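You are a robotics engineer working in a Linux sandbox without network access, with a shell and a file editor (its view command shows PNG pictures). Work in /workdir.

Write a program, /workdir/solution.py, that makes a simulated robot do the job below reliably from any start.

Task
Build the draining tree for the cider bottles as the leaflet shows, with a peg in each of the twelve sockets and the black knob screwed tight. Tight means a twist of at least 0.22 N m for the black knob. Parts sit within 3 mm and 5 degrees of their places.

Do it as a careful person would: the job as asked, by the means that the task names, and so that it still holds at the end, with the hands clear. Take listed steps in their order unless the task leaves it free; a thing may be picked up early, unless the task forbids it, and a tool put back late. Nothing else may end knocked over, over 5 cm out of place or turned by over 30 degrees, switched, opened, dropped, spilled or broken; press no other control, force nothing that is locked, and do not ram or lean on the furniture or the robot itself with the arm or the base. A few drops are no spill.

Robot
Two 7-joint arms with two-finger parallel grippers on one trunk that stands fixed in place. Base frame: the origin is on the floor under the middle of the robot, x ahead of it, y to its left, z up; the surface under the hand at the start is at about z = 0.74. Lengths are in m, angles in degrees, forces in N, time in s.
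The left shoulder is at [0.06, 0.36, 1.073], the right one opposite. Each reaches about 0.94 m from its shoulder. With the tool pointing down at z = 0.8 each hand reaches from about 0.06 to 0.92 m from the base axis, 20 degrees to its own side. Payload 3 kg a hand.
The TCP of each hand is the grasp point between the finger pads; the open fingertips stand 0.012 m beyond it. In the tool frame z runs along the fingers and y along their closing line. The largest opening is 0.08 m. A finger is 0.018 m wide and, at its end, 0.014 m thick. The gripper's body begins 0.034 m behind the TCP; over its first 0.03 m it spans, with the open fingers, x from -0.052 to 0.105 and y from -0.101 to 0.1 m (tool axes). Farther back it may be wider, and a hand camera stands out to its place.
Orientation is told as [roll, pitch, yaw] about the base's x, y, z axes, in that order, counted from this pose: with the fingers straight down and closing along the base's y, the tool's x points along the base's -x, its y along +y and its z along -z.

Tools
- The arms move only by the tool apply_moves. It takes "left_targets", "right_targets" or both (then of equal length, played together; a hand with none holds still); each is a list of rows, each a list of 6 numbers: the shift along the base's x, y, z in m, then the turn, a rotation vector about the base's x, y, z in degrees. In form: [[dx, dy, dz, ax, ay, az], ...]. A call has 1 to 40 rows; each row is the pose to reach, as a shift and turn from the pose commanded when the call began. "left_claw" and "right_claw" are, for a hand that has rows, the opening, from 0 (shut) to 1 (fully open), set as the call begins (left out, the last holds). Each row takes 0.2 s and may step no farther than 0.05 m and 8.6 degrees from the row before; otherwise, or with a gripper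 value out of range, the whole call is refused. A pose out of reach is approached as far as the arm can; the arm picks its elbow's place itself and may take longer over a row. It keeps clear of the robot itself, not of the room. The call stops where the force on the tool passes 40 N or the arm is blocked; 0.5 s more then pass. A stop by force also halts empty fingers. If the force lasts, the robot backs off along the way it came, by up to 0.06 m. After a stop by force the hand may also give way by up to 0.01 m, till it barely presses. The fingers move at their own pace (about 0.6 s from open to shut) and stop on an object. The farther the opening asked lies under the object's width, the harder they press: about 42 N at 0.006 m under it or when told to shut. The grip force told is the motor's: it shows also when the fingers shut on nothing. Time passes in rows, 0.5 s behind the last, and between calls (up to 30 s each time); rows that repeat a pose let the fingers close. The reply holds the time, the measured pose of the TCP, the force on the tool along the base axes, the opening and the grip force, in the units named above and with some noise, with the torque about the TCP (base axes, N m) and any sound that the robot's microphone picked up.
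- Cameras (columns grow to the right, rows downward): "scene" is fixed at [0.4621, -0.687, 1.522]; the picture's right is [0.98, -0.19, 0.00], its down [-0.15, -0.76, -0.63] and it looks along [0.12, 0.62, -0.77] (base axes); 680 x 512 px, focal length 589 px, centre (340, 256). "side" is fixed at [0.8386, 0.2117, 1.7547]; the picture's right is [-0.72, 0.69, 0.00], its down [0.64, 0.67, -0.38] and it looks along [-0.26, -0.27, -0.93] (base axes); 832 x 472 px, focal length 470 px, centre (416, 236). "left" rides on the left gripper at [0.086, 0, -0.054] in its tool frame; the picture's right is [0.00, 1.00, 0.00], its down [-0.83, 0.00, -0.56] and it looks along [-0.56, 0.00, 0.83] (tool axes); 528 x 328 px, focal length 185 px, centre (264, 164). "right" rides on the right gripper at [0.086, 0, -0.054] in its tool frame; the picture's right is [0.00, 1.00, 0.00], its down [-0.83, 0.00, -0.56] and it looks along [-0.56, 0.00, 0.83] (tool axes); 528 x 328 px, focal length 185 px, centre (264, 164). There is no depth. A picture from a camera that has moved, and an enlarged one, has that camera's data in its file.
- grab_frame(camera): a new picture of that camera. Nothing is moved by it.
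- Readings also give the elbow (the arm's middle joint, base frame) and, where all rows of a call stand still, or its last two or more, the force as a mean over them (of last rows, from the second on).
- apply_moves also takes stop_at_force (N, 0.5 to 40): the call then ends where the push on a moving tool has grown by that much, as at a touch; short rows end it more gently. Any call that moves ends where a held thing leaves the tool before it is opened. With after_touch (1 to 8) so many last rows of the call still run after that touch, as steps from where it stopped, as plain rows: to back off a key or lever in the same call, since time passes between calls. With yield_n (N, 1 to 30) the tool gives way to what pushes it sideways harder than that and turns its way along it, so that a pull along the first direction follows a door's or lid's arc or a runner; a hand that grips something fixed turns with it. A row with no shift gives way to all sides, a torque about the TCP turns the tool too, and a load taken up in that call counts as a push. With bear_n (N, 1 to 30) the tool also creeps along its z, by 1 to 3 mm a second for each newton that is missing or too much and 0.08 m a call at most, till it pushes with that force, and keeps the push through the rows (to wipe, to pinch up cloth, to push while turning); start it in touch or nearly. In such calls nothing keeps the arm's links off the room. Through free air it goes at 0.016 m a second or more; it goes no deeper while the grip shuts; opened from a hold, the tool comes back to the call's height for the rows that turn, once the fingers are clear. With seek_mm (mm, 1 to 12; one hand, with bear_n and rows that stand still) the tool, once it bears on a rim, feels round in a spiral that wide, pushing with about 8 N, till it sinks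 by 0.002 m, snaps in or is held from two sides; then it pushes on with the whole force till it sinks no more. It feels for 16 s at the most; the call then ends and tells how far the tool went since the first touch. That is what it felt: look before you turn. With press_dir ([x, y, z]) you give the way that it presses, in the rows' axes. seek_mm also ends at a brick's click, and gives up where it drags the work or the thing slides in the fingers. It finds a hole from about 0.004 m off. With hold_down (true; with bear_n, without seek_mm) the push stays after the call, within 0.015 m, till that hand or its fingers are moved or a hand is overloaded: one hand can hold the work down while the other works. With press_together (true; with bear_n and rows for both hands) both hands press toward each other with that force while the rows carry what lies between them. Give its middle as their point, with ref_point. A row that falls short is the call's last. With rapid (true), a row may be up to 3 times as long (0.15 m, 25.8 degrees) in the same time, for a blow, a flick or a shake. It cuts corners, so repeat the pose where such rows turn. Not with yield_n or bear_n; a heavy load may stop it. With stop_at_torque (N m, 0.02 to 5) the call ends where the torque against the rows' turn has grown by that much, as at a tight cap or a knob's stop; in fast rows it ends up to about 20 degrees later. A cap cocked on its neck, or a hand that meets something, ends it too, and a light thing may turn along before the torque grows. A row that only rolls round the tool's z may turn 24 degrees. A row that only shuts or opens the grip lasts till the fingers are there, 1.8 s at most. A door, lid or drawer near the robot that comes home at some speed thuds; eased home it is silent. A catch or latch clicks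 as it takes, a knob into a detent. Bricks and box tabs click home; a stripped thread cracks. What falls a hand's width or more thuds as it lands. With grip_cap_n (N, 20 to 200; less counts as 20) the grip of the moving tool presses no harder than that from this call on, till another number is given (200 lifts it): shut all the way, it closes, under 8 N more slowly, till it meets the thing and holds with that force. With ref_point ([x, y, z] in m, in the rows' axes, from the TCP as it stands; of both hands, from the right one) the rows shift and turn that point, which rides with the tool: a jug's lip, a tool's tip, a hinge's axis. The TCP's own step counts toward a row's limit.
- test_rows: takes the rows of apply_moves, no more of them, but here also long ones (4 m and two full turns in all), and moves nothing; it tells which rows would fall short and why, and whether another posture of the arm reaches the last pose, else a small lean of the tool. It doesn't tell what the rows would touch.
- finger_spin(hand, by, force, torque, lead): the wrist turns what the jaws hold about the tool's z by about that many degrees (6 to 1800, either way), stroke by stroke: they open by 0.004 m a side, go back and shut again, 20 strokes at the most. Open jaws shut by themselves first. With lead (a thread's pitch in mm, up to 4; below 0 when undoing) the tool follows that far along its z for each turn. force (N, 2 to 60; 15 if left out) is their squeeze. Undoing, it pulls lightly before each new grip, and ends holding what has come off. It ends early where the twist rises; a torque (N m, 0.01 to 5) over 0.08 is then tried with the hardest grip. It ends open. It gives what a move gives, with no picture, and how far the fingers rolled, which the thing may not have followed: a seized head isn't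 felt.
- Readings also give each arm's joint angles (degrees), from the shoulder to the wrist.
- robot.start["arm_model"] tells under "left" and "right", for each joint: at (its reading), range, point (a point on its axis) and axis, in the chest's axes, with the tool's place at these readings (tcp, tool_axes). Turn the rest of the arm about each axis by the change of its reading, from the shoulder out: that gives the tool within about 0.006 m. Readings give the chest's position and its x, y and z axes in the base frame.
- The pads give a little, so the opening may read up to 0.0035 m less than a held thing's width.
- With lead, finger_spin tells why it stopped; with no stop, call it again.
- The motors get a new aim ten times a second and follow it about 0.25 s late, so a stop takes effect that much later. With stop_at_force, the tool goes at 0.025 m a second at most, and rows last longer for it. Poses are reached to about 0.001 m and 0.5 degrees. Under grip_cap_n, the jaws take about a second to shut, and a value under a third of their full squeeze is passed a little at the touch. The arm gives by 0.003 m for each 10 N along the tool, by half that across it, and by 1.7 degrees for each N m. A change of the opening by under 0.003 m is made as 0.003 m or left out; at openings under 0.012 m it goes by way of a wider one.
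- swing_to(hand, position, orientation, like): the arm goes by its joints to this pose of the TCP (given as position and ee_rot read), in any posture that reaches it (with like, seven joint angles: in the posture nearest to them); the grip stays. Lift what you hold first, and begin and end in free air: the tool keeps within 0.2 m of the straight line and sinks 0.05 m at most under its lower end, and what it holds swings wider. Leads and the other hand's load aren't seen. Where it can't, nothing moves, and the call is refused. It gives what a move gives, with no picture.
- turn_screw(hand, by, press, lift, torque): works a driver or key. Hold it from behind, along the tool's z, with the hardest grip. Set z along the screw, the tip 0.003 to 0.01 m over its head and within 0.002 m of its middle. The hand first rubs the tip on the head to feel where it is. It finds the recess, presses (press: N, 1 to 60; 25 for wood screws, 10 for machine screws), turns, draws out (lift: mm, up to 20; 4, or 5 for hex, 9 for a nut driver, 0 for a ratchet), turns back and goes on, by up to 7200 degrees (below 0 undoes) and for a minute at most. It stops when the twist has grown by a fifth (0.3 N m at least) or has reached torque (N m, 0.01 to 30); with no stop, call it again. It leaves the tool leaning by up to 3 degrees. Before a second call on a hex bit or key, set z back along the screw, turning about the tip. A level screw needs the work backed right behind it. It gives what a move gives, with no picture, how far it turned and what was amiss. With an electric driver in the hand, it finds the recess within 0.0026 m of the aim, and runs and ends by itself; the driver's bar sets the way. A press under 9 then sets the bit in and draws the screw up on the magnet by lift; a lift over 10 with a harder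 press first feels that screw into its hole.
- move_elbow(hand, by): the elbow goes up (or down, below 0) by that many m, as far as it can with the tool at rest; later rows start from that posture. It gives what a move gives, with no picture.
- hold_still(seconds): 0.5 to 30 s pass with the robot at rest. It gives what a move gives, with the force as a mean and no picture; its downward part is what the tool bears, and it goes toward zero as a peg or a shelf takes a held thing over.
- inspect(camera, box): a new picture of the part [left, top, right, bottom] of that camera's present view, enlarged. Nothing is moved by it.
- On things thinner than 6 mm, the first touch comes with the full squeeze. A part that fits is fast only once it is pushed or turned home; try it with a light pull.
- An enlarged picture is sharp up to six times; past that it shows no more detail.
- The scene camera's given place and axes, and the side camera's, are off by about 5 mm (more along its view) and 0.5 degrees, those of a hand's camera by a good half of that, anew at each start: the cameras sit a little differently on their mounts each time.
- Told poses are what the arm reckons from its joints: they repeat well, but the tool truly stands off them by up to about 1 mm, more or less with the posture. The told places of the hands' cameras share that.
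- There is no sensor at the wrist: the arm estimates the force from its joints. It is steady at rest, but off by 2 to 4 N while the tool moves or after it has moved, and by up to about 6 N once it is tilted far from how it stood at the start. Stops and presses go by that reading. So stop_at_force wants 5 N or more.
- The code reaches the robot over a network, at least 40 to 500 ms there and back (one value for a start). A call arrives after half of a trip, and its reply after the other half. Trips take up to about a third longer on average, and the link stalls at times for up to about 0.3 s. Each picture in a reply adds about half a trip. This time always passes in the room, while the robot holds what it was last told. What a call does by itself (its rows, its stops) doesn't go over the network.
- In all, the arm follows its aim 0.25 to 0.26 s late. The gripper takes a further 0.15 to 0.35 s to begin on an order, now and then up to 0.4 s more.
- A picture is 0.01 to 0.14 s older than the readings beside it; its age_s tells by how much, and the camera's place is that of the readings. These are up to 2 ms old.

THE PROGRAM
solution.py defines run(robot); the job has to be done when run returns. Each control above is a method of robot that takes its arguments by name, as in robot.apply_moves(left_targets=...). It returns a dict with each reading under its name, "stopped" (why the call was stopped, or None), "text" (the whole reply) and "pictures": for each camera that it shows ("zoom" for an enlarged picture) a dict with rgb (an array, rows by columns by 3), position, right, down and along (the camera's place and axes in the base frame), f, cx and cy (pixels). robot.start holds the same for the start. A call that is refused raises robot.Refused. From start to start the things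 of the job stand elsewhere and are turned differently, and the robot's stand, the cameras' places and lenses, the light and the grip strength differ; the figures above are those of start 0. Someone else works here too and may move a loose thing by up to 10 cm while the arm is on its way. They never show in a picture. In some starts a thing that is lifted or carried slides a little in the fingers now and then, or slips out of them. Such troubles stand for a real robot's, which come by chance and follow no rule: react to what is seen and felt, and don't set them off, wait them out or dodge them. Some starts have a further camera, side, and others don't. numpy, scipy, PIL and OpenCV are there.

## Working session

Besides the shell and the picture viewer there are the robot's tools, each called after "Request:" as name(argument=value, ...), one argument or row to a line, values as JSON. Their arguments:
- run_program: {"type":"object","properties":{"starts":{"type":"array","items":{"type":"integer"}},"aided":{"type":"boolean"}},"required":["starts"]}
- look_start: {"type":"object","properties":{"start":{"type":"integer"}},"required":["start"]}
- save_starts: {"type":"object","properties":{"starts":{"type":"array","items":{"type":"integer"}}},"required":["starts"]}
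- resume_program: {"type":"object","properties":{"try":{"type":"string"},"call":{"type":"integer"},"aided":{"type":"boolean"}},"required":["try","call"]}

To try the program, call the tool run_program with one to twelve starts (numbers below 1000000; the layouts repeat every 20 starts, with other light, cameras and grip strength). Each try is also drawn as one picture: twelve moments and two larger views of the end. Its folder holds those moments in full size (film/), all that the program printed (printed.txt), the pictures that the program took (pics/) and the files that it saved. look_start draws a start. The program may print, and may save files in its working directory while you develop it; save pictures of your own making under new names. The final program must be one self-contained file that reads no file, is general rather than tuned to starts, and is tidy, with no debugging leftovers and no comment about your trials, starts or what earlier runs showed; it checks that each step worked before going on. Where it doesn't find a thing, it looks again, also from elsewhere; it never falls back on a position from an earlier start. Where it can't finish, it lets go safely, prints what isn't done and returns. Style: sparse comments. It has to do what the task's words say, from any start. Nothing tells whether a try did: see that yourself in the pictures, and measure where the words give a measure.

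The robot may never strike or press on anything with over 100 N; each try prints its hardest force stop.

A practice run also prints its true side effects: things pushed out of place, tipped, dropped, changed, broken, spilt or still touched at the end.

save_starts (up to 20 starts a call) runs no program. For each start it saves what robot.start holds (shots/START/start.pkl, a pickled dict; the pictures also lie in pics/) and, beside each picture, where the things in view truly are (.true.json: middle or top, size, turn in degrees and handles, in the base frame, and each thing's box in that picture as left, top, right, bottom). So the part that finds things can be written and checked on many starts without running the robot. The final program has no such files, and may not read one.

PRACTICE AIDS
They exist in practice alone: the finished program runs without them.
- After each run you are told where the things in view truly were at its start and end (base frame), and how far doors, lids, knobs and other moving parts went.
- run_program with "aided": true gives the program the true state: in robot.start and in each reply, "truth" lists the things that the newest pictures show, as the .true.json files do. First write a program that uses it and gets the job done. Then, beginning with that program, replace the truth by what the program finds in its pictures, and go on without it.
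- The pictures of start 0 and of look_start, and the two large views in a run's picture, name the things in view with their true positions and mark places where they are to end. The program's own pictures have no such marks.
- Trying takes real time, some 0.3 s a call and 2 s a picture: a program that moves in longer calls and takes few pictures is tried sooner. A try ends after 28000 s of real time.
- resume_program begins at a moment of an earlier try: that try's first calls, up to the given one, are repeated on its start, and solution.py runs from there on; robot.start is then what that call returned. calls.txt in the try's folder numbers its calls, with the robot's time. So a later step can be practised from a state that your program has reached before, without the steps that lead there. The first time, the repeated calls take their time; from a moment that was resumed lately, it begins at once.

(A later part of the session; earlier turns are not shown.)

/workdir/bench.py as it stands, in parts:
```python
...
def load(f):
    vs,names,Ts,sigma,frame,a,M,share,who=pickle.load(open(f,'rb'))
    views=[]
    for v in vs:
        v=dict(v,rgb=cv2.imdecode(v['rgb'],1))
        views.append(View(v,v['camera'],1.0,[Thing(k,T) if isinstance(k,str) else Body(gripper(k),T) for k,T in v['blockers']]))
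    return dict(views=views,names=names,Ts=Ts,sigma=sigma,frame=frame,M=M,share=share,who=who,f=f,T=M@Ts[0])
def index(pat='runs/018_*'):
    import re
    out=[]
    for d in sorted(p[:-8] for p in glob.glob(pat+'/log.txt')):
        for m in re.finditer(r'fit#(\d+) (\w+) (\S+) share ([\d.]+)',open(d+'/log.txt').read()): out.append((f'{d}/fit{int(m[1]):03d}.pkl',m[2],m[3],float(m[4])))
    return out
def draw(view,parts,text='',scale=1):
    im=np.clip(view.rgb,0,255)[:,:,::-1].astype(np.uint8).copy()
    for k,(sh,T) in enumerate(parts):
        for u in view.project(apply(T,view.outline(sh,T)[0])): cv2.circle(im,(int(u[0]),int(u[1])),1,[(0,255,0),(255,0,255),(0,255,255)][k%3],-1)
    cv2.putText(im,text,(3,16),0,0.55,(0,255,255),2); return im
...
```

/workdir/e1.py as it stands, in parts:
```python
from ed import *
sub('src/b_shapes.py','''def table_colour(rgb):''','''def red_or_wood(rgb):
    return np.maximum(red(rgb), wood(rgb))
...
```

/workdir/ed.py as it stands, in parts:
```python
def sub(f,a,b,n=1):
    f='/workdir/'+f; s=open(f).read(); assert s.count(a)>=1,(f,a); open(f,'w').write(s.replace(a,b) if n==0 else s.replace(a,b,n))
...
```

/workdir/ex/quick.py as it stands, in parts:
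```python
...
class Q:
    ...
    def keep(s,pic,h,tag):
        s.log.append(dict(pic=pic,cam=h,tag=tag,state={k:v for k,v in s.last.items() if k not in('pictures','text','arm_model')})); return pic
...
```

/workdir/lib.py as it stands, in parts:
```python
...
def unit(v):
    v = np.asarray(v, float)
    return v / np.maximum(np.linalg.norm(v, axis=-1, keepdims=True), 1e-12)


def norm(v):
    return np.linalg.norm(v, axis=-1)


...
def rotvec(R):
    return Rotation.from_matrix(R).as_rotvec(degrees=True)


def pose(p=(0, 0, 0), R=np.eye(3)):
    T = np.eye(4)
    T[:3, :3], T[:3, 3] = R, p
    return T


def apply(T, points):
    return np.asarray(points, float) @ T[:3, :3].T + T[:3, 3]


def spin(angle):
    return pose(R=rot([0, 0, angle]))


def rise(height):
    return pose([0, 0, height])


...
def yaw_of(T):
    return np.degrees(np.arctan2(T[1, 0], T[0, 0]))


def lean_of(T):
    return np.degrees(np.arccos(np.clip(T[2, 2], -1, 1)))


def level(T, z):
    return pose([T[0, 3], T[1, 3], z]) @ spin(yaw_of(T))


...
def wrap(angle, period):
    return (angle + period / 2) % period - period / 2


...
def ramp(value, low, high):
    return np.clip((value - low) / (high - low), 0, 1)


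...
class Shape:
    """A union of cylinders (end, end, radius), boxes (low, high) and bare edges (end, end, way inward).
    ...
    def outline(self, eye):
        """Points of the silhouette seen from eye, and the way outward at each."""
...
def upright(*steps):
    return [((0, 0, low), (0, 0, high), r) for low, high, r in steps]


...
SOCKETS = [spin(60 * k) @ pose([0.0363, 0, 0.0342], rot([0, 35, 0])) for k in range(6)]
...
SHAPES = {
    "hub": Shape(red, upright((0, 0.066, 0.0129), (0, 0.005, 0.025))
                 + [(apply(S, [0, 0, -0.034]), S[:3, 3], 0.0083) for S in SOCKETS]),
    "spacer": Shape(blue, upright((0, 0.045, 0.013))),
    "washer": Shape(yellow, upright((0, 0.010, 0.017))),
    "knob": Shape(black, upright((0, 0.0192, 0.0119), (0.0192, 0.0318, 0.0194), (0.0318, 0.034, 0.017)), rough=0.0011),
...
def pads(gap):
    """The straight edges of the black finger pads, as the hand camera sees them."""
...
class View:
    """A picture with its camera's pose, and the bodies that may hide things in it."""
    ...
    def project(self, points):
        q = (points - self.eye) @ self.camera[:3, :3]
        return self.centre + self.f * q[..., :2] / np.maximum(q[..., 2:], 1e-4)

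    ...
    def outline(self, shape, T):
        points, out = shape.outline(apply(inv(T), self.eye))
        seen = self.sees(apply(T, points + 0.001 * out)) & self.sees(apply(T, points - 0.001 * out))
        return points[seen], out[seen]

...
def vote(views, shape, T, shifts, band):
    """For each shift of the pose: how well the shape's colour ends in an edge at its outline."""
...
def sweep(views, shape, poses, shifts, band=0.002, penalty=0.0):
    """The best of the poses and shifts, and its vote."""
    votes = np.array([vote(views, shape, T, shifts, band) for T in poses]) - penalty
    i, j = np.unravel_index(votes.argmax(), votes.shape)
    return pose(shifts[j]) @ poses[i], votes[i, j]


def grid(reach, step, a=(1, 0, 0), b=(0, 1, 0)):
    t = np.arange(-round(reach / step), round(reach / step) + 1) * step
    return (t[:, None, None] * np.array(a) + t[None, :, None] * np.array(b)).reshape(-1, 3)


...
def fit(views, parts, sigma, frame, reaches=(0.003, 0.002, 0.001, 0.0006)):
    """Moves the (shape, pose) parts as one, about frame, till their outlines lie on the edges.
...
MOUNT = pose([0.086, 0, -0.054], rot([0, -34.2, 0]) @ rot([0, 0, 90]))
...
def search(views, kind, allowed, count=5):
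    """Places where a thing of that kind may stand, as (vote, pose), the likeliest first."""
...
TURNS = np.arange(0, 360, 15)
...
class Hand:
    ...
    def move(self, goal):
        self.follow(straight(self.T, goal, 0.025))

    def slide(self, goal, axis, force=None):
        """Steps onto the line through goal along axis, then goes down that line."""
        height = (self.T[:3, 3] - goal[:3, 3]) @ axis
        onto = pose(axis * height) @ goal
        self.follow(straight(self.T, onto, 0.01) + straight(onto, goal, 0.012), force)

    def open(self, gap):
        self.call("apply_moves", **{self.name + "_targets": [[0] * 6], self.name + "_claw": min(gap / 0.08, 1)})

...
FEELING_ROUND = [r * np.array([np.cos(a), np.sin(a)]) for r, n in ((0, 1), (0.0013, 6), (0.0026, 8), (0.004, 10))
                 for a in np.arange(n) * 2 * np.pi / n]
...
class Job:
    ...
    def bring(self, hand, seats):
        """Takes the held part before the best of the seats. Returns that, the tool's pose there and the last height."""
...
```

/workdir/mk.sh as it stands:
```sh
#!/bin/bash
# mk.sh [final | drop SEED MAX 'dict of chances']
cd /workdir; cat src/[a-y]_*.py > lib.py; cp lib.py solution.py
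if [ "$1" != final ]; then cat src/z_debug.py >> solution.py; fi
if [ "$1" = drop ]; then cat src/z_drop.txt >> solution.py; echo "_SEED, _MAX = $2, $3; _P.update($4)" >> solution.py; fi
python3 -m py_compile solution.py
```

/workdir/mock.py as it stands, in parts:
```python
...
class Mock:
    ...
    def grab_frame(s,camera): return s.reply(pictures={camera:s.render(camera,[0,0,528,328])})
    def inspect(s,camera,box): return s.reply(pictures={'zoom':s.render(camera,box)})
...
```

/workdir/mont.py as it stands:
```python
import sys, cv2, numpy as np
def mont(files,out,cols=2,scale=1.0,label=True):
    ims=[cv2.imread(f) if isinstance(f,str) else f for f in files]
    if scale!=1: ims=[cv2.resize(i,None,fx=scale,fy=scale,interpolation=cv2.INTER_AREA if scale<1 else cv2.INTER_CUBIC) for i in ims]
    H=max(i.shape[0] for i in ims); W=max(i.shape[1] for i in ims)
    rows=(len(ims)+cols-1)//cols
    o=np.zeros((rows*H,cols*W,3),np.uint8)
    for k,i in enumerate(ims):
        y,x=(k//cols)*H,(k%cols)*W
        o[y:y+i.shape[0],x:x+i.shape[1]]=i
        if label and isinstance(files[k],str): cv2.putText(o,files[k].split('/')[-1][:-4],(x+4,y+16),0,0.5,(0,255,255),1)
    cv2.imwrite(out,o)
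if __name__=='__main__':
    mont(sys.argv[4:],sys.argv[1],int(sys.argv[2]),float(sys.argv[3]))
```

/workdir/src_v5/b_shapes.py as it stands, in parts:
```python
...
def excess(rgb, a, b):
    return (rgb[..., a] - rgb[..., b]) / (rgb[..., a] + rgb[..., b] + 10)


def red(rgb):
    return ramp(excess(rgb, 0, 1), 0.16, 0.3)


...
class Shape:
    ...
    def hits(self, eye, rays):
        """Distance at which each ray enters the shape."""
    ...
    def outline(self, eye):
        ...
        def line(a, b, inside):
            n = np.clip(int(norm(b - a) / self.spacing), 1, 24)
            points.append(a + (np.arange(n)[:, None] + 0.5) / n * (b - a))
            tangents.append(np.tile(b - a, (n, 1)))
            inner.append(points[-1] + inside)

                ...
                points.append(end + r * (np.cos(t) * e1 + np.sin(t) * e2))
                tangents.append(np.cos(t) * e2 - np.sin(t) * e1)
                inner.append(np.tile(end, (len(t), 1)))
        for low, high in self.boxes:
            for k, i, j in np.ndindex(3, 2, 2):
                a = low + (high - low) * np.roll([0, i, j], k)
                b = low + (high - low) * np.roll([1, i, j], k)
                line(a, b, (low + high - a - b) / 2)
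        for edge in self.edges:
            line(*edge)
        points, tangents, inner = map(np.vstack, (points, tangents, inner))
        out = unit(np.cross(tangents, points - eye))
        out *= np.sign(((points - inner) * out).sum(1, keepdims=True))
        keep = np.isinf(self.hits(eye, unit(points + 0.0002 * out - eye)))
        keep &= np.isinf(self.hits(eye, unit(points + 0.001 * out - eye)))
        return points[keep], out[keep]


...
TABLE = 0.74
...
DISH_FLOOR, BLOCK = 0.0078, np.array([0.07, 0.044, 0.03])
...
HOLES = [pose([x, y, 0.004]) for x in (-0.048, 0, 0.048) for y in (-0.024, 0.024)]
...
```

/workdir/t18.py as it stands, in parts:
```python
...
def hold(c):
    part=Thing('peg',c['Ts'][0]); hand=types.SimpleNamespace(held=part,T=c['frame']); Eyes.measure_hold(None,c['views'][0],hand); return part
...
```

View /workdir/v1.png

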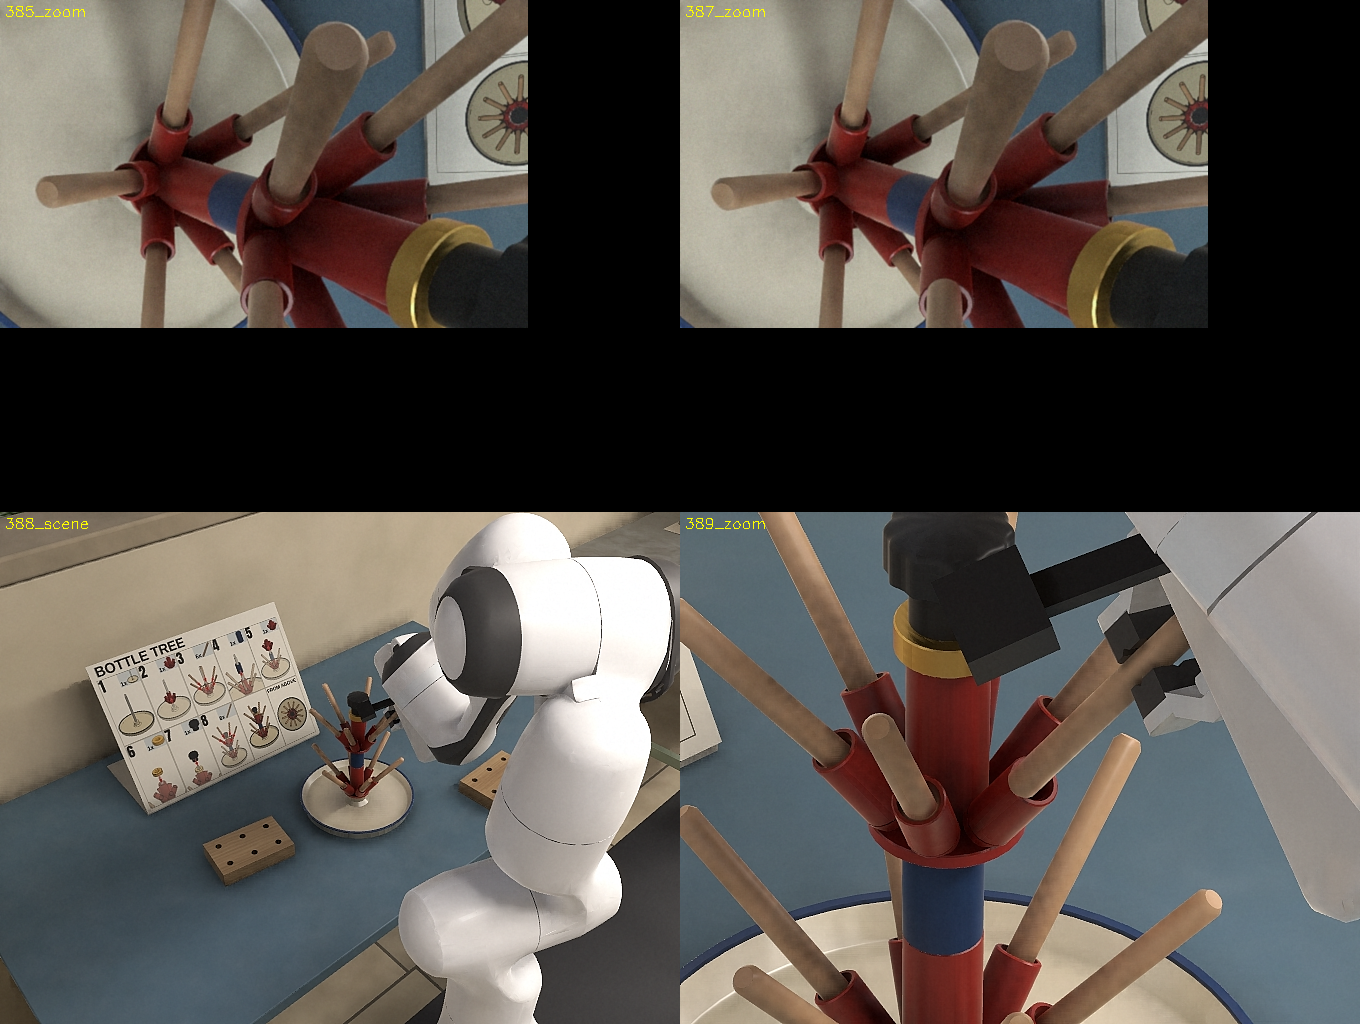

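```bash
cd /workdir && cat > t24.py <<'EOF'
from bench import *
import json
d=load('runs/030_start56/fit091.pkl'); v=d['views'][0]; F=d['frame']; sh=SHAPES['peg']
print('mount',(inv(F)@v.camera)[:3,3]*1000, rotvec(MOUNT[:3,:3].T@(inv(F)@v.camera)[:3,:3]))
j=json.load(open('runs/032_start56/pics/380_zoom.json')); print(j)
print('told',apply(inv(F),j['position'])*1000)
j=json.load(open('runs/032_start56/pics/382_left.json'))
w=View(dict(j,rgb=cv2.imread('runs/032_start56/pics/382_left.png')[:,:,::-1]),v.camera)
def crop(v,parts):
    c=v.project(apply(F,[0,0,0.02])); s=4*234.3/v.f; M=np.array([[s,0,170-s*(c[0]-.5)],[0,s,400-s*(c[1]-.5)]])
    im=cv2.warpAffine(np.clip(v.rgb,0,255)[:,:,::-1].astype(np.uint8),M,(340,940),flags=cv2.INTER_CUBIC)
    for k,(shape,T) in enumerate(parts):
        for u in v.project(apply(T,shape.outline(apply(inv(T),v.eye))[0])): cv2.circle(im,(int(170+s*(u[0]-c[0])),int(400+s*(u[1]-c[1]))),1,[(0,255,0),(255,0,255),(0,255,255)][k],-1)
    return im
T2=F@pose([0.004,0,-0.0005])@inv(F)@d['T']
cv2.imwrite('v1.png',np.hstack([crop(v,[]),crop(w,[]),crop(v,[(sh,d['T']),(sh,T2),(pads(0.0091),F)])]))
EOF
python3 t24.py
```

```text
mount [ 90.24  -0.52 -53.76] [0.01 0.   0.09]
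{'position': [0.4468, 0.203, 1.0633], 'right': [0.8083, -0.2029, 0.5526], 'down': [-0.4422, -0.8289, 0.3425], 'along': [0.3886, -0.5213, -0.7598], 'f': 234.3, 'cx': 233.0, 'cy': 124.1, 'age_s': 0.024}
told [ 86.34  -1.79 -54.96]
```

View /workdir/v1.png

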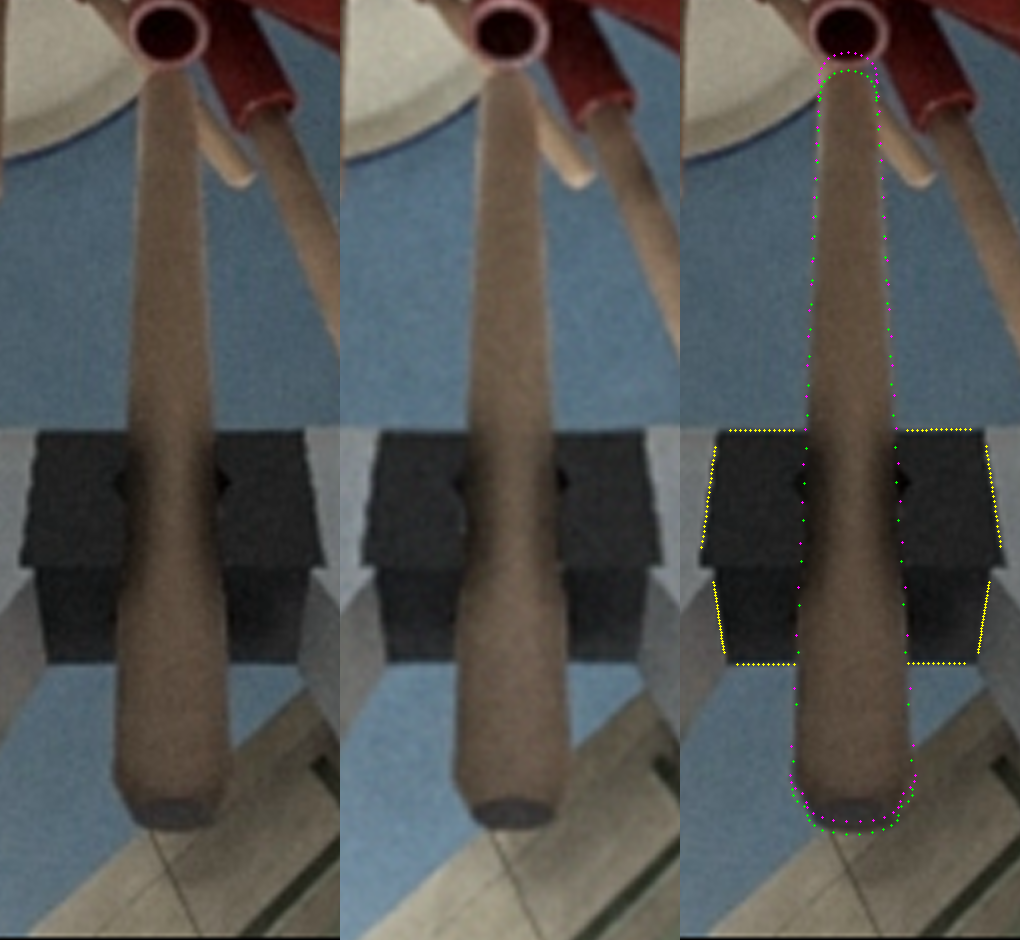

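```bash
cd /workdir && cat > t25.py <<'EOF'
from bench import *
d=load('runs/030_start56/fit091.pkl'); F=d['frame']; hold=inv(F)@d['T']; H=load('runs/030_start56/fit092.pkl')['T']; H=level(H,H[2,3])
print('hold t',hold[:3,3]*1000,'axis',hold[:3,2].round(4).tolist(),'hub',H[:3,3]*1000,yaw_of(H))
S=min((H@S@rise(-0.03) for S in SOCKETS),key=lambda S:S[0,3])
home=min((S@spin(a)@inv(hold) for a in TURNS),key=lambda T:norm(rotvec(T[:3,:3]@F[:3,:3].T)))
print('home',home[:3,3]*1000,home[:3,2].round(4).tolist(),'seat',S[:3,3]*1000,S[:3,2].round(4).tolist())
open('solution.py','w').write(open('lib.py').read()+f'''
def run(robot):
    np.set_printoptions(precision=1, suppress=True, linewidth=200)
    home, S = np.array({home.tolist()}), np.array({S.tolist()}); axis = S[:3, 2]
    class H(Hand):
        def __init__(s): s.robot, s.name, s.reading, s.held = robot, 'left', dict(robot.hold_still(seconds=0.5)), None
    hand = H()
    def tell(tag, pic=False):
        r = robot.inspect(camera='scene', box=BOX); T = hand.T
        for t in r.get('truth') or []:
            c = np.array(t['centre'])
            if t['name'].endswith('peg') and norm(apply(inv(T), c) - [0, 0, 0.033]) < 0.025:
                print(tag, 'tcp-home', apply(inv(home), T[:3, 3]) * 1000, 'rot', rotvec(home[:3, :3].T @ T[:3, :3]), 'peg in tool', apply(inv(T), c) * 1000, t['tilt'], 'F', hand.reading['left_ft_force'])
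    c = robot.grab_frame(camera='scene')['pictures']['scene']; q = np.array([0.52, 0.124, 0.93]) - c['position']; u = c['cx'] + c['f'] * q @ c['right'] / (q @ c['along']); v = c['cy'] + c['f'] * q @ c['down'] / (q @ c['along'])
    BOX = [int(u - 57), int(v - 43), int(u + 57), int(v + 43)]
    tell('begin')
    hand.move(pose(0.055 * axis) @ home); hand.slide(pose(0.048 * axis) @ home, axis); tell('near')
    side = unit(np.cross(axis, np.cross(hand.T[:3, 1], axis))); sideways = np.array([side, np.cross(axis, side)])
    for k in range(16):
        hand.slide(pose(FEELING_ROUND[k] @ sideways - 0.011 * axis) @ home, axis, 10); tell(k)
        if (hand.T - home)[:3, 3] @ axis < 0.024: break
        hand.move(pose(0.003 * axis) @ hand.T)
''')
EOF
python3 t25.py
```

```text
hold t [ 1.02  0.04 87.6 ] axis [-0.0056, -0.0001, -1.0] hub [566.85 126.64 881.  ] 61.968040136418686
home [497.43 123.75 962.28] [0.5721, 0.0143, -0.82] seat [547.77 125.98 890.63] [-0.5732, -0.0197, 0.8192]
```

Request:
resume_program(
  try="030_start56",
  call=332,
  aided=true,
)

```text
start 56: the program ran to its end; ended at 750 s after 11 calls; force stops 0; side effects: bt peg10 is still touched; picture: runs/033_start56/film.png
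truly, at the start (base frame, m): enamel drip dish middle [0.568, 0.127, 0.856], turned -94.0 degrees; six-socket hub middle [0.714, 0.343, 0.773], turned -92.0 degrees; tree peg middle [0.571, 0.423, 0.799], turned -98.0 degrees; tree peg middle [0.564, 0.376, 0.799], turned -98.0 degrees; tree peg middle [0.557, 0.328, 0.799], turned -98.0 degrees; tree peg middle [0.618, 0.416, 0.799], turned -98.0 degrees; tree peg middle [0.611, 0.369, 0.799], turned -98.0 degrees; tree peg middle [0.604, 0.321, 0.799], turned -98.0 degrees; six-socket hub middle [0.605, -0.059, 0.773], turned 105.0 degrees; tree peg middle [0.388, -0.071, 0.799], turned -87.0 degrees; tree peg middle [0.391, -0.119, 0.799], turned -87.0 degrees; tree peg middle [0.393, -0.167, 0.799], turned -87.0 degrees; tree peg middle [0.436, -0.069, 0.799], turned -87.0 degrees; tree peg middle [0.438, -0.117, 0.799], turned -87.0 degrees; tree peg middle [0.441, -0.165, 0.799], turned -87.0 degrees; blue spacer middle [0.621, 0.516, 0.762], turned 170.0 degrees
truly, at the end (base frame, m): enamel drip dish middle [0.568, 0.127, 0.856], turned -94.0 degrees; six-socket hub middle [0.567, 0.127, 0.914], turned -116.0 degrees; tree peg middle [0.544, 0.08, 0.935], turned -130.0 degrees; tree peg middle [0.571, 0.075, 0.824], turned -126.0 degrees; tree peg middle [0.612, 0.157, 0.824], turned -80.0 degrees; tree peg middle [0.596, 0.084, 0.935], turned -144.0 degrees; tree peg middle [0.62, 0.131, 0.935], turned 164.0 degrees; tree peg middle [0.59, 0.175, 0.935], turned -48.0 degrees; six-socket hub middle [0.568, 0.127, 0.803], turned 94.0 degrees; tree peg middle [0.517, 0.126, 0.937], turned -158.0 degrees; tree peg middle [0.538, 0.171, 0.935], turned -3.0 degrees; tree peg middle [0.565, 0.18, 0.824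], turned 6.0 degrees; tree peg middle [0.524, 0.099, 0.824], turned 54.0 degrees; tree peg middle [0.521, 0.151, 0.824], turned -93.0 degrees; tree peg middle [0.615, 0.104, 0.824], turned -6.0 degrees; blue spacer middle [0.568, 0.128, 0.858], turned 169.0 degrees
begin tcp-home [ -2.9   1.5 -53.9] rot [ 0.4  1.3 -1.9] peg in tool [ 3.2  0.8 32.6] 35 F [0.4, -2.1, 0.0]
near tcp-home [ -0.2  -0.1 -49. ] rot [ 0.1 -0.2 -0.2] peg in tool [ 2.9  0.5 33. ] 35 F [-0.4, -0.5, -0.4]
0 tcp-home [ -0.2  -0.  -30. ] rot [-0.1  0.2  0.1] peg in tool [ 3.6  0.6 32.6] 35 F [0.1, -1.8, 0.2]
1 tcp-home [-0.6  0.8  0.2] rot [ 0.1 -0.2 -0.2] peg in tool [ 2.8  0.3 31.8] 34 F [-1.2, -2.3, 0.5]
```

```bash
cd /workdir && python3 - <<'EOF'
s=open('solution.py').read()
i=s.index("    hand.move(pose(0.055 * axis) @ home); hand.slide(pose(0.048")
s=s[:i]+"    robot.inspect(camera='left', box=[176, 110, 352, 219])\n"
open('solution.py','w').write(s)
EOF
```

```text
(no output)
```

Request:
resume_program(
  try="030_start56",
  call=363,
  aided=true,
)

```text
start 56: the program ran to its end; ended at 782 s after 4 calls; force stops 0; side effects: bt peg10 is still touched; picture: runs/034_start56/film.png
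truly, at the start (base frame, m): enamel drip dish middle [0.568, 0.127, 0.856], turned -94.0 degrees; six-socket hub middle [0.714, 0.343, 0.773], turned -92.0 degrees; tree peg middle [0.571, 0.423, 0.799], turned -98.0 degrees; tree peg middle [0.564, 0.376, 0.799], turned -98.0 degrees; tree peg middle [0.557, 0.328, 0.799], turned -98.0 degrees; tree peg middle [0.618, 0.416, 0.799], turned -98.0 degrees; tree peg middle [0.611, 0.369, 0.799], turned -98.0 degrees; tree peg middle [0.604, 0.321, 0.799], turned -98.0 degrees; six-socket hub middle [0.605, -0.059, 0.773], turned 105.0 degrees; tree peg middle [0.388, -0.071, 0.799], turned -87.0 degrees; tree peg middle [0.391, -0.119, 0.799], turned -87.0 degrees; tree peg middle [0.393, -0.167, 0.799], turned -87.0 degrees; tree peg middle [0.436, -0.069, 0.799], turned -87.0 degrees; tree peg middle [0.438, -0.117, 0.799], turned -87.0 degrees; tree peg middle [0.441, -0.165, 0.799], turned -87.0 degrees; blue spacer middle [0.621, 0.516, 0.762], turned 170.0 degrees
truly, at the end (base frame, m): enamel drip dish middle [0.568, 0.127, 0.856], turned -94.0 degrees; six-socket hub middle [0.567, 0.127, 0.914], turned -116.0 degrees; tree peg middle [0.544, 0.08, 0.935], turned -130.0 degrees; tree peg middle [0.571, 0.075, 0.824], turned -127.0 degrees; tree peg middle [0.612, 0.157, 0.824], turned -80.0 degrees; tree peg middle [0.596, 0.084, 0.935], turned -144.0 degrees; tree peg middle [0.62, 0.131, 0.935], turned 164.0 degrees; tree peg middle [0.59, 0.175, 0.935], turned -48.0 degrees; six-socket hub middle [0.568, 0.127, 0.803], turned 94.0 degrees; tree peg middle [0.502, 0.127, 0.962], turned -153.0 degrees; tree peg middle [0.538, 0.171, 0.935], turned -3.0 degrees; tree peg middle [0.565, 0.18, 0.824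], turned 6.0 degrees; tree peg middle [0.524, 0.099, 0.824], turned 54.0 degrees; tree peg middle [0.521, 0.151, 0.824], turned -93.0 degrees; tree peg middle [0.615, 0.104, 0.824], turned -6.0 degrees; blue spacer middle [0.568, 0.128, 0.858], turned 169.0 degrees
begin tcp-home [ -2.8   2.3 -28.6] rot [-0.1  0.4  0.1] peg in tool [ 6.5  0.4 31.5] 37 F [0.5, 0.0, -1.0]
```

```bash
cd /workdir && ./mk.sh && export OMP_NUM_THREADS=1 OPENBLAS_NUM_THREADS=1 && cat > b_mouth.py <<'EOF'
from bench import *
import re
def cases():
    out=[]
    for lg in sorted(glob.glob('runs/02[5-7]_*/log.txt')+glob.glob('runs/030_*/log.txt')):
        t=open(lg).read()
        for m in re.finditer(r'fit#(\d+) measure_hold peg share ([\d.]+)[^\n]*\n(?:[^\n]*SLID[^\n]*\n)?[^\n]*fit#(\d+) settle hub share ([\d.]+)[^\n]*\n[^\n]*bring[^\n]*\n((?:[^\n]*stopped[^\n]*\n)*)[^\n]*feed left (-?[\d.]+)',t):
            out.append((lg[:-7],int(m[1]),int(m[3]),m[5].count('\n'),float(m[6])))
    return out
def dark(rgb): return ramp(rgb.max(-1),110,50)
if __name__=='__main__':
    R=[]
    for d,a,b,n,left in cases():
        A=load(f'{d}fit{a:03d}.pkl'); B=load(f'{d}fit{b:03d}.pkl'); H=level(B['T'],B['T'][2,3]); F=A['frame']
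        S=min((H@S for S in SOCKETS),key=lambda S:norm(S[:3,3]-A['T'][:3,3])); v=B['views'][0]
        row=[]
        for r in (0.0056,0.0062):
            M,s=fit([v],[(Shape(dark,upright((-0.0001,0,r)),spacing=0.0007),S)],[0.0015,0.0015,1e-6,1e-6,1e-6,1e-6],S,(0.003,0.002,0.001,0.0006))
            row+= [s,*((M@S-S)[:3,3]@F[:3,:2]*1000)]
        R.append(row+[n,left]); 
        if n>1 or norm(row[4:6])>1.6 or row[3]<0.5: print(d[5:],b,n,left,np.round(row,2))
    R=np.array(R); pickle.dump(R,open('mouth.pkl','wb')); print(len(R)); print(np.percentile(R[:,:6],[1,5,25,50,75,95,99],axis=0))
EOF
time python3 b_mouth.py | tail -40
```

```text
025_start9/ 88 0 -0.7 [1.   1.3  1.4  1.   1.27 1.4 ]
026_start44/ 29 6 -1.8 [ 0.82 -0.75 -0.25  0.86 -0.83 -0.09]
026_start44/ 75 1 -0.1 [ 1.   -1.76 -0.24  1.   -1.81 -0.18]
026_start46/ 67 1 0.8 [ 1.   -2.29 -0.    1.   -2.33  0.03]
027_start15/ 88 1 1.6 [ 0.72  0.66 -0.75  0.84 -1.18 -1.37]
027_start19/ 88 1 -0.4 [ 0.96 -1.69  0.38  0.97 -1.7   0.28]
027_start19/ 93 1 1.1 [ 0.71  1.44 -0.97  0.95  0.78 -1.54]
030_start55/ 76 1 0.2 [ 1.   -1.64  0.1   1.   -1.66  0.09]
030_start56/ 92 17 5.9 [ 1.   -1.91 -0.05  1.   -1.94 -0.04]
030_start57/ 97 1 0.4 [ 1.   -1.6   0.09  1.   -1.62  0.08]
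030_start68/ 77 1 0.1 [ 0.82 -0.7  -1.48  0.81 -0.73 -1.46]
341
[[ 0.44 -1.67 -1.51  0.72 -1.68 -1.34]
 [ 0.62 -1.23 -0.87  0.77 -1.28 -0.64]
 [ 0.79 -0.72 -0.29  0.85 -0.8  -0.26]
 [ 0.88 -0.44 -0.01  0.92 -0.53 -0.  ]
 [ 0.98 -0.14  0.2   1.   -0.25  0.2 ]
 [ 1.    0.65  0.74  1.    0.16  0.56]
 [ 1.    1.28  1.02  1.    0.72  0.97]]
real	0m22.326s
user	0m21.398s
sys	0m0.551s
```

```bash
cd /workdir/runs && python3 ../mont.py /workdir/v1.png 2 1 030_start59/fit019.jpg 030_start59/fit033.jpg 030_start56/fit085.jpg 030_start56/fit090.jpg 030_start59/fit110.jpg 030_start59/fit111.jpg; grep -B3 'fit#110' 030_start59/log.txt | cut -c1-200
```

```text
[819|387]   fit#108 settle hub share 0.79 d[ 0.7 -0.2 -0. ] r[ 0.  -0.  -0.2] at[431.4 173.  881. ] L0
[819|387]   fit#109 seated peg share 0.98 d[-0.6  0.  -0.1] r[0.1 2.4 0. ] at[422.1 189.1 890.9] L37
[819|387] plan peg to hub left cost 1.87 tilt 30 lean 30 h 88 w 10 at[399.8 329.3 744. ] q[  -4.   -3.    0.  151.   24.   57. -155.] cpu 1.6
[829|393]   fit#110 settle block share 0.94 d[-0.4  0.2  0. ] r[0.  0.  0.1] at[434.1 370.  740. ] L0
```

View /workdir/v1.png

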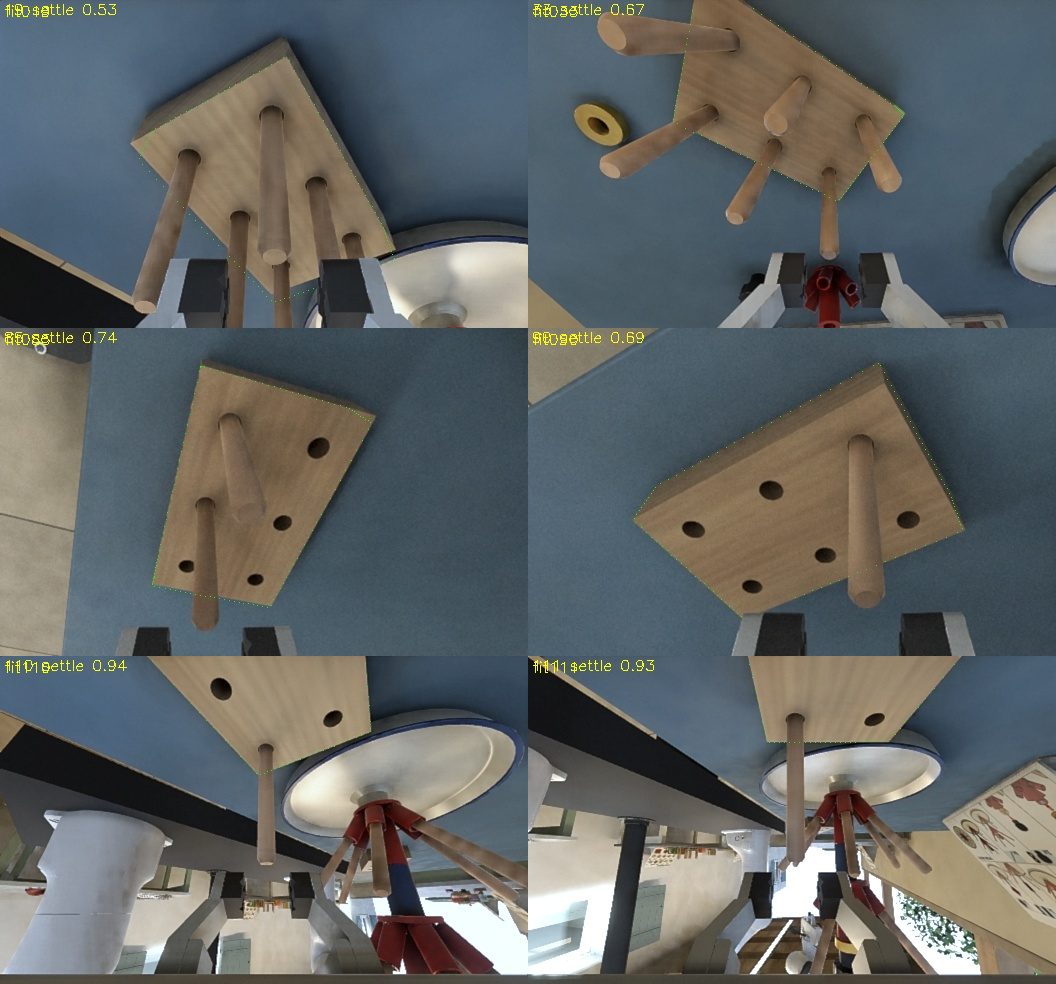

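```bash
cd /workdir && export OMP_NUM_THREADS=1 OPENBLAS_NUM_THREADS=1 && python3 - <<'EOF'
from ed import *
sub('src/b_shapes.py','''        for edge in self.edges:
            line(*edge)
''','''        solid = sum(map(len, points))
        for edge in self.edges:
            line(*edge)
''')
sub('src/b_shapes.py','''        keep &= np.isinf(self.hits(eye, unit(points + 0.001 * out - eye)))
''','''        keep &= np.isinf(self.hits(eye, unit(points + 0.001 * out - eye)))
        keep[solid:] = True
''')
EOF
./mk.sh; cat > b_block.py <<'EOF'
from bench import *
import re,json
def truth(n):
    P=[t for f in glob.glob(f'shots/{n%20}/pics/*.true.json') for t in (lambda j:j if isinstance(j,list) else j['things'])(json.load(open(f))) if 'peg' in t['name']]
    P={tuple(t['centre']):t['yaw'] for t in P}; out=[]
    for yaw in set(P.values()):
        C=np.array([c for c in P if P[c]==yaw])
        if len(C)==6: out.append(pose([*C.mean(0)[:2],TABLE])@spin(yaw))
    return out
c=[BLOCK*[x,y,1] for x,y in ((1,1),(-1,1),(-1,-1),(1,-1))]
E=[(c[k-1],c[k],-(c[k]+c[k-1])*[1,1,0]) for k in range(4)]
B=[(BLOCK*[-1,-1,0],BLOCK)]
def woodish(rgb): return ramp(excess(rgb,0,2),0.0,0.1)*(1-red(rgb))
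V=dict(old=Shape(wood,boxes=B,spacing=0.003),top=Shape(wood,boxes=B,edges=E,spacing=0.003),top6=Shape(wood,boxes=B,edges=E,spacing=0.003,alike=0.6),warm=Shape(woodish,boxes=B,edges=E,spacing=0.003,alike=0.6))
def settle(views,shape,T0):
    T,_=sweep(views,shape,[T0@spin(a) for a in range(-4,5,2)],grid(0.008,0.0015))
    M,s=fit(views,[(shape,T)],[0.003,0.003,1e-6,0.2,0.2,5],T); return M@T,s
if __name__=='__main__':
    rng=np.random.default_rng(0); R={k:[] for k in V}; names=[]
    for f,who,n,s in [i for p in ('runs/026_*','runs/030_*') for i in index(p) if i[1]=='settle' and i[2]=='block']:
        d=load(f); Ts=truth(int(re.search(r'start(\d+)',f)[1])); T=min(Ts,key=lambda T:norm((T-d['T'])[:3,3]),default=None)
        if T is None or norm((T-d['T'])[:3,3])>0.015: continue
        T0=pose([*rng.normal(0,0.0015,2),0])@T; names.append(f)
        for k,sh in V.items():
            Tf,s=settle(d['views'],sh,T0); P=np.array([H[:3,3] for H in HOLES])
            R[k].append((norm((apply(level(Tf,TABLE),P)-apply(T,P))[:,:2]).max()*1000,s))
    for k,v in R.items(): v=np.array(v); print(k,len(v),'err',np.percentile(v[:,0],[50,75,90,95,99,100]),'share',np.percentile(v[:,1],[0,1,5,50]))
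    pickle.dump((names,R),open('block.pkl','wb'))
EOF
time python3 b_block.py
```

```text
old 330 err [1.1  1.82 2.58 3.51 5.42 8.64] share [0.54 0.59 0.69 0.89]
top 330 err [1.01 1.74 2.32 3.14 4.75 8.21] share [0.57 0.65 0.75 0.89]
top6 330 err [1.02 1.75 2.41 3.14 4.75 8.21] share [0.65 0.72 0.77 0.9 ]
warm 330 err [1.01 1.75 2.41 3.14 4.75 8.21] share [0.65 0.7  0.77 0.9 ]
real	1m8.754s
user	1m8.220s
sys	0m0.336s
```

```bash
cd /workdir && export OMP_NUM_THREADS=1 OPENBLAS_NUM_THREADS=1 && cat > t26.py <<'EOF'
from b_block import *
from mont import mont
names,R=pickle.load(open('block.pkl','rb')); v=np.array(R['top6']); o=np.array(R['old']); ims=[]
for k in np.argsort(-v[:,0])[:9]:
    f=names[k]; d=load(f); T=min(truth(int(re.search(r'start(\d+)',f)[1])),key=lambda T:norm((T-d['T'])[:3,3])); Tf,s=settle(d['views'],V['top6'],T)
    print(f[5:],v[k],o[k],(Tf-T)[:3,3]*1000,wrap(yaw_of(Tf)-yaw_of(T),180).round(1),lean_of(Tf).round(1))
    ims.append(cv2.resize(draw(d['views'][0],[(V['top6'],Tf),(V['top6'],T)],f[9:]),(528,328)))
mont(ims[:6],'v1.png',2)
EOF
python3 t26.py
```

```text
026_start53/fit050.pkl [8.21 0.88] [8.64 0.86] [-4.42 -6.88  0.  ] 0.0 0.2
030_start56/fit103.pkl [5.98 0.97] [5.87 0.96] [ 4.49  3.92 -0.  ] -0.0 0.1
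030_start56/fit100.pkl [5.   0.98] [4.95 0.96] [ 4.57  1.9  -0.  ] 0.0 0.0
030_start56/fit099.pkl [4.82 1.  ] [5.07 1.  ] [ 3.91  2.07 -0.  ] -0.4 0.0
030_start56/fit102.pkl [4.57 0.8 ] [5.56 0.96] [3.77 1.85 0.  ] -0.4 0.0
026_start47/fit004.pkl [4.48 0.94] [4.49 0.93] [2.34 3.35 0.  ] 0.4 0.2
030_start56/fit004.pkl [4.12 0.97] [4.14 0.95] [ 3.63  1.31 -0.  ] -0.3 0.1
030_start62/fit027.pkl [3.79 0.82] [3.99 0.72] [-0.42 -3.45  0.  ] -0.5 0.1
026_start53/fit049.pkl [3.76 0.97] [3.74 0.96] [-2.91 -1.94 -0.  ] -0.3 0.0
```

View /workdir/v1.png

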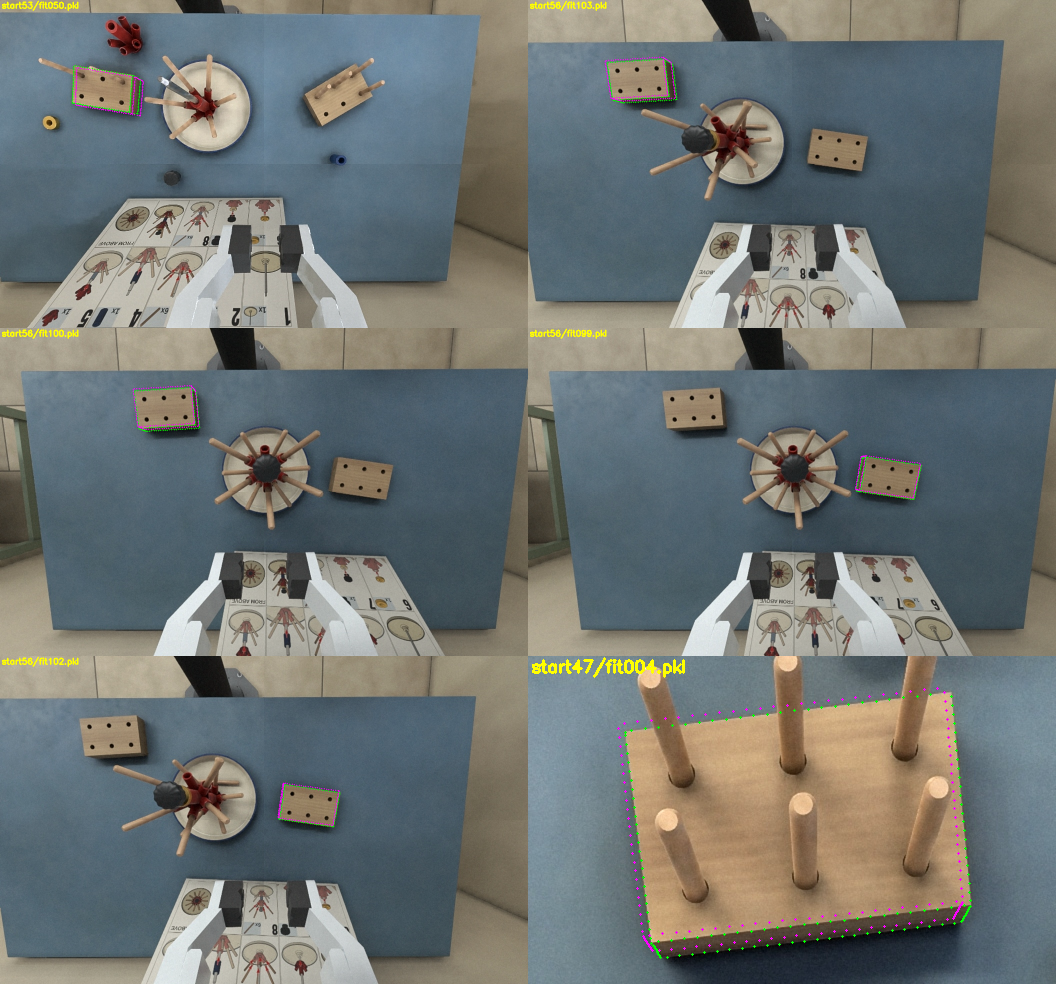

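```bash
cd /workdir && export OMP_NUM_THREADS=1 OPENBLAS_NUM_THREADS=1 && cat > t27.py <<'EOF'
from b_block import *
names,R=pickle.load(open('block.pkl','rb'))
near=np.array([(lambda d:norm(d['views'][0].eye-d['T'][:3,3]))(load(f))<0.33 for f in names])
for k,v in R.items(): v=np.array(v)[near]; print(k,len(v),'err',np.percentile(v[:,0],[50,75,90,95,99,100]),'share',np.percentile(v[:,1],[0,1,5,50]))
for f in ('runs/030_start59/fit019.pkl','runs/030_start56/fit085.pkl','runs/030_start56/fit090.pkl'):
    d=load(f); T=min(truth(int(re.search(r'start(\d+)',f)[1])),key=lambda T:norm((T-d['T'])[:3,3]))
    for k,sh in V.items(): Tf,s=settle(d['views'],sh,T); print(f[9:],k,(Tf-T)[:2,3]*1000,round(s,2))
EOF
python3 t27.py
```

```text
old 267 err [1.01 1.54 2.29 2.58 3.99 4.71] share [0.54 0.59 0.69 0.88]
top 267 err [0.94 1.38 2.   2.29 3.23 3.54] share [0.57 0.65 0.74 0.88]
top6 267 err [0.94 1.38 2.01 2.34 3.24 3.65] share [0.65 0.7  0.76 0.89]
warm 267 err [0.94 1.36 2.01 2.35 3.25 3.65] share [0.65 0.68 0.76 0.89]
start59/fit019.pkl old [-0.25 -0.84] 0.92
start59/fit019.pkl top [-0.23 -0.76] 0.94
start59/fit019.pkl top6 [-0.23 -0.76] 0.94
start59/fit019.pkl warm [-0.23 -0.77] 0.94
start56/fit085.pkl old [ 0.22 -1.95] 0.89
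start56/fit085.pkl top [ 0.08 -1.81] 0.94
start56/fit085.pkl top6 [ 0.07 -1.83] 0.95
start56/fit085.pkl warm [ 0.07 -1.83] 0.95
start56/fit090.pkl old [ 1.24 -2.03] 0.68
start56/fit090.pkl top [ 1.06 -1.32] 0.85
start56/fit090.pkl top6 [ 1.06 -1.32] 0.86
start56/fit090.pkl warm [ 1.06 -1.32] 0.88
```

```bash
cd /workdir && export OMP_NUM_THREADS=1 OPENBLAS_NUM_THREADS=1 && cat > t28.py <<'EOF'
from b_block import *
G=grid(0.0135,0.0015); far=norm(G)>0.006; out={k:[] for k in V}
for f,who,n,s in [i for p in ('runs/026_*','runs/030_*') for i in index(p) if i[1]=='settle' and i[2]=='block']:
    d=load(f); Ts=truth(int(re.search(r'start(\d+)',f)[1])); T=min(Ts,key=lambda T:norm((T-d['T'])[:3,3]),default=None)
    if T is None or norm((T-d['T'])[:3,3])>0.015 or norm(d['views'][0].eye-T[:3,3])>0.33: continue
    for k,sh in V.items():
        v=vote(d['views'],sh,T,G,0.002); out[k].append((v[~far].max()-v[far].max(),v.max()))
        if 'start59/fit019' in f: print(k,np.round(out[k][-1],2))
for k,v in out.items(): v=np.array(v); print(k,'margin',np.percentile(v[:,0],[0,1,5,50]),'vote',np.percentile(v[:,1],[0,5,50]))
EOF
python3 t28.py
python3 - <<'EOF'
import re,glob
for f in sorted(glob.glob('/workdir/runs/0[23]*_start*/log.txt')):
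    kind=None;n=0
    for l in open(f):
        m=re.search(r'\] plan (ASKEW )?(\w+) to (\w+)',l)
        if m: kind=(m[2],m[3])
        if '] bring' in l: n=0
        if 'apply_moves stopped' in l: n+=1
        if 'feed left' in l and n>1 and kind!=('peg','hub'): print(f[14:-8],kind,n,l[:40].strip())
EOF
```

```text
old [0.   0.49]
top [0.14 0.57]
top6 [0.11 0.6 ]
warm [0.2  0.75]
old margin [0.   0.06 0.16 0.32] vote [0.49 0.64 0.79]
top margin [0.01 0.09 0.18 0.29] vote [0.55 0.62 0.75]
top6 margin [0.01 0.06 0.16 0.27] vote [0.6  0.67 0.79]
warm margin [0.01 0.03 0.16 0.28] vote [0.66 0.72 0.8 ]
020_start4 ('hub', 'dish') 11 [90|62] feed left -0.9 F[-1.5, 0.7, 0.4]
021_start11 ('peg', 'block') 33 [170|130] feed left 14.0 F[-0.5, -0.9, 0
025_start12 ('hub', 'dish') 25 [204|123] feed left -6.1 F[0.4, -4.3, 2.
026_start47 ('washer', 'dish') 6 [363|262] feed left 2.5 F[3.6, -1.4, 0.7
026_start51 ('knob', 'dish') 2 [380|234] feed left -1.0 F[5.8, 3.7, -1.
027_start15 ('knob', 'dish') 2 [434|292] feed left -0.0 F[3.3, -0.3, -0
```

```bash
cd /workdir/runs && grep -a 'fit#3[12] ' 030_start59/log.txt; python3 -c "
import pickle;print(pickle.load(open(sorted(__import__('glob').glob('030_start59/plan*.pkl'))[0],'rb'))['bounds'])"; python3 ../mont.py /workdir/v1.png 1 1 030_start59/fit030.jpg 030_start59/fit032.jpg 030_start59/fit020.jpg
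```

```text
[159|101]   fit#31 examine peg share 0.67 d[-2.6  0.6  0.4] r[ 1.2  1.1 -0. ] at[ 976.9 -447.7  747.6] L91
[159|101]   fit#32 examine peg share 0.78 d[-0.   0.2  8.6] r[ 0.5  0.4 -0. ] at[ 976.9 -439.1  747.5] L91
(array([ 0.262, -0.544]), array([0.978, 0.744]))
```

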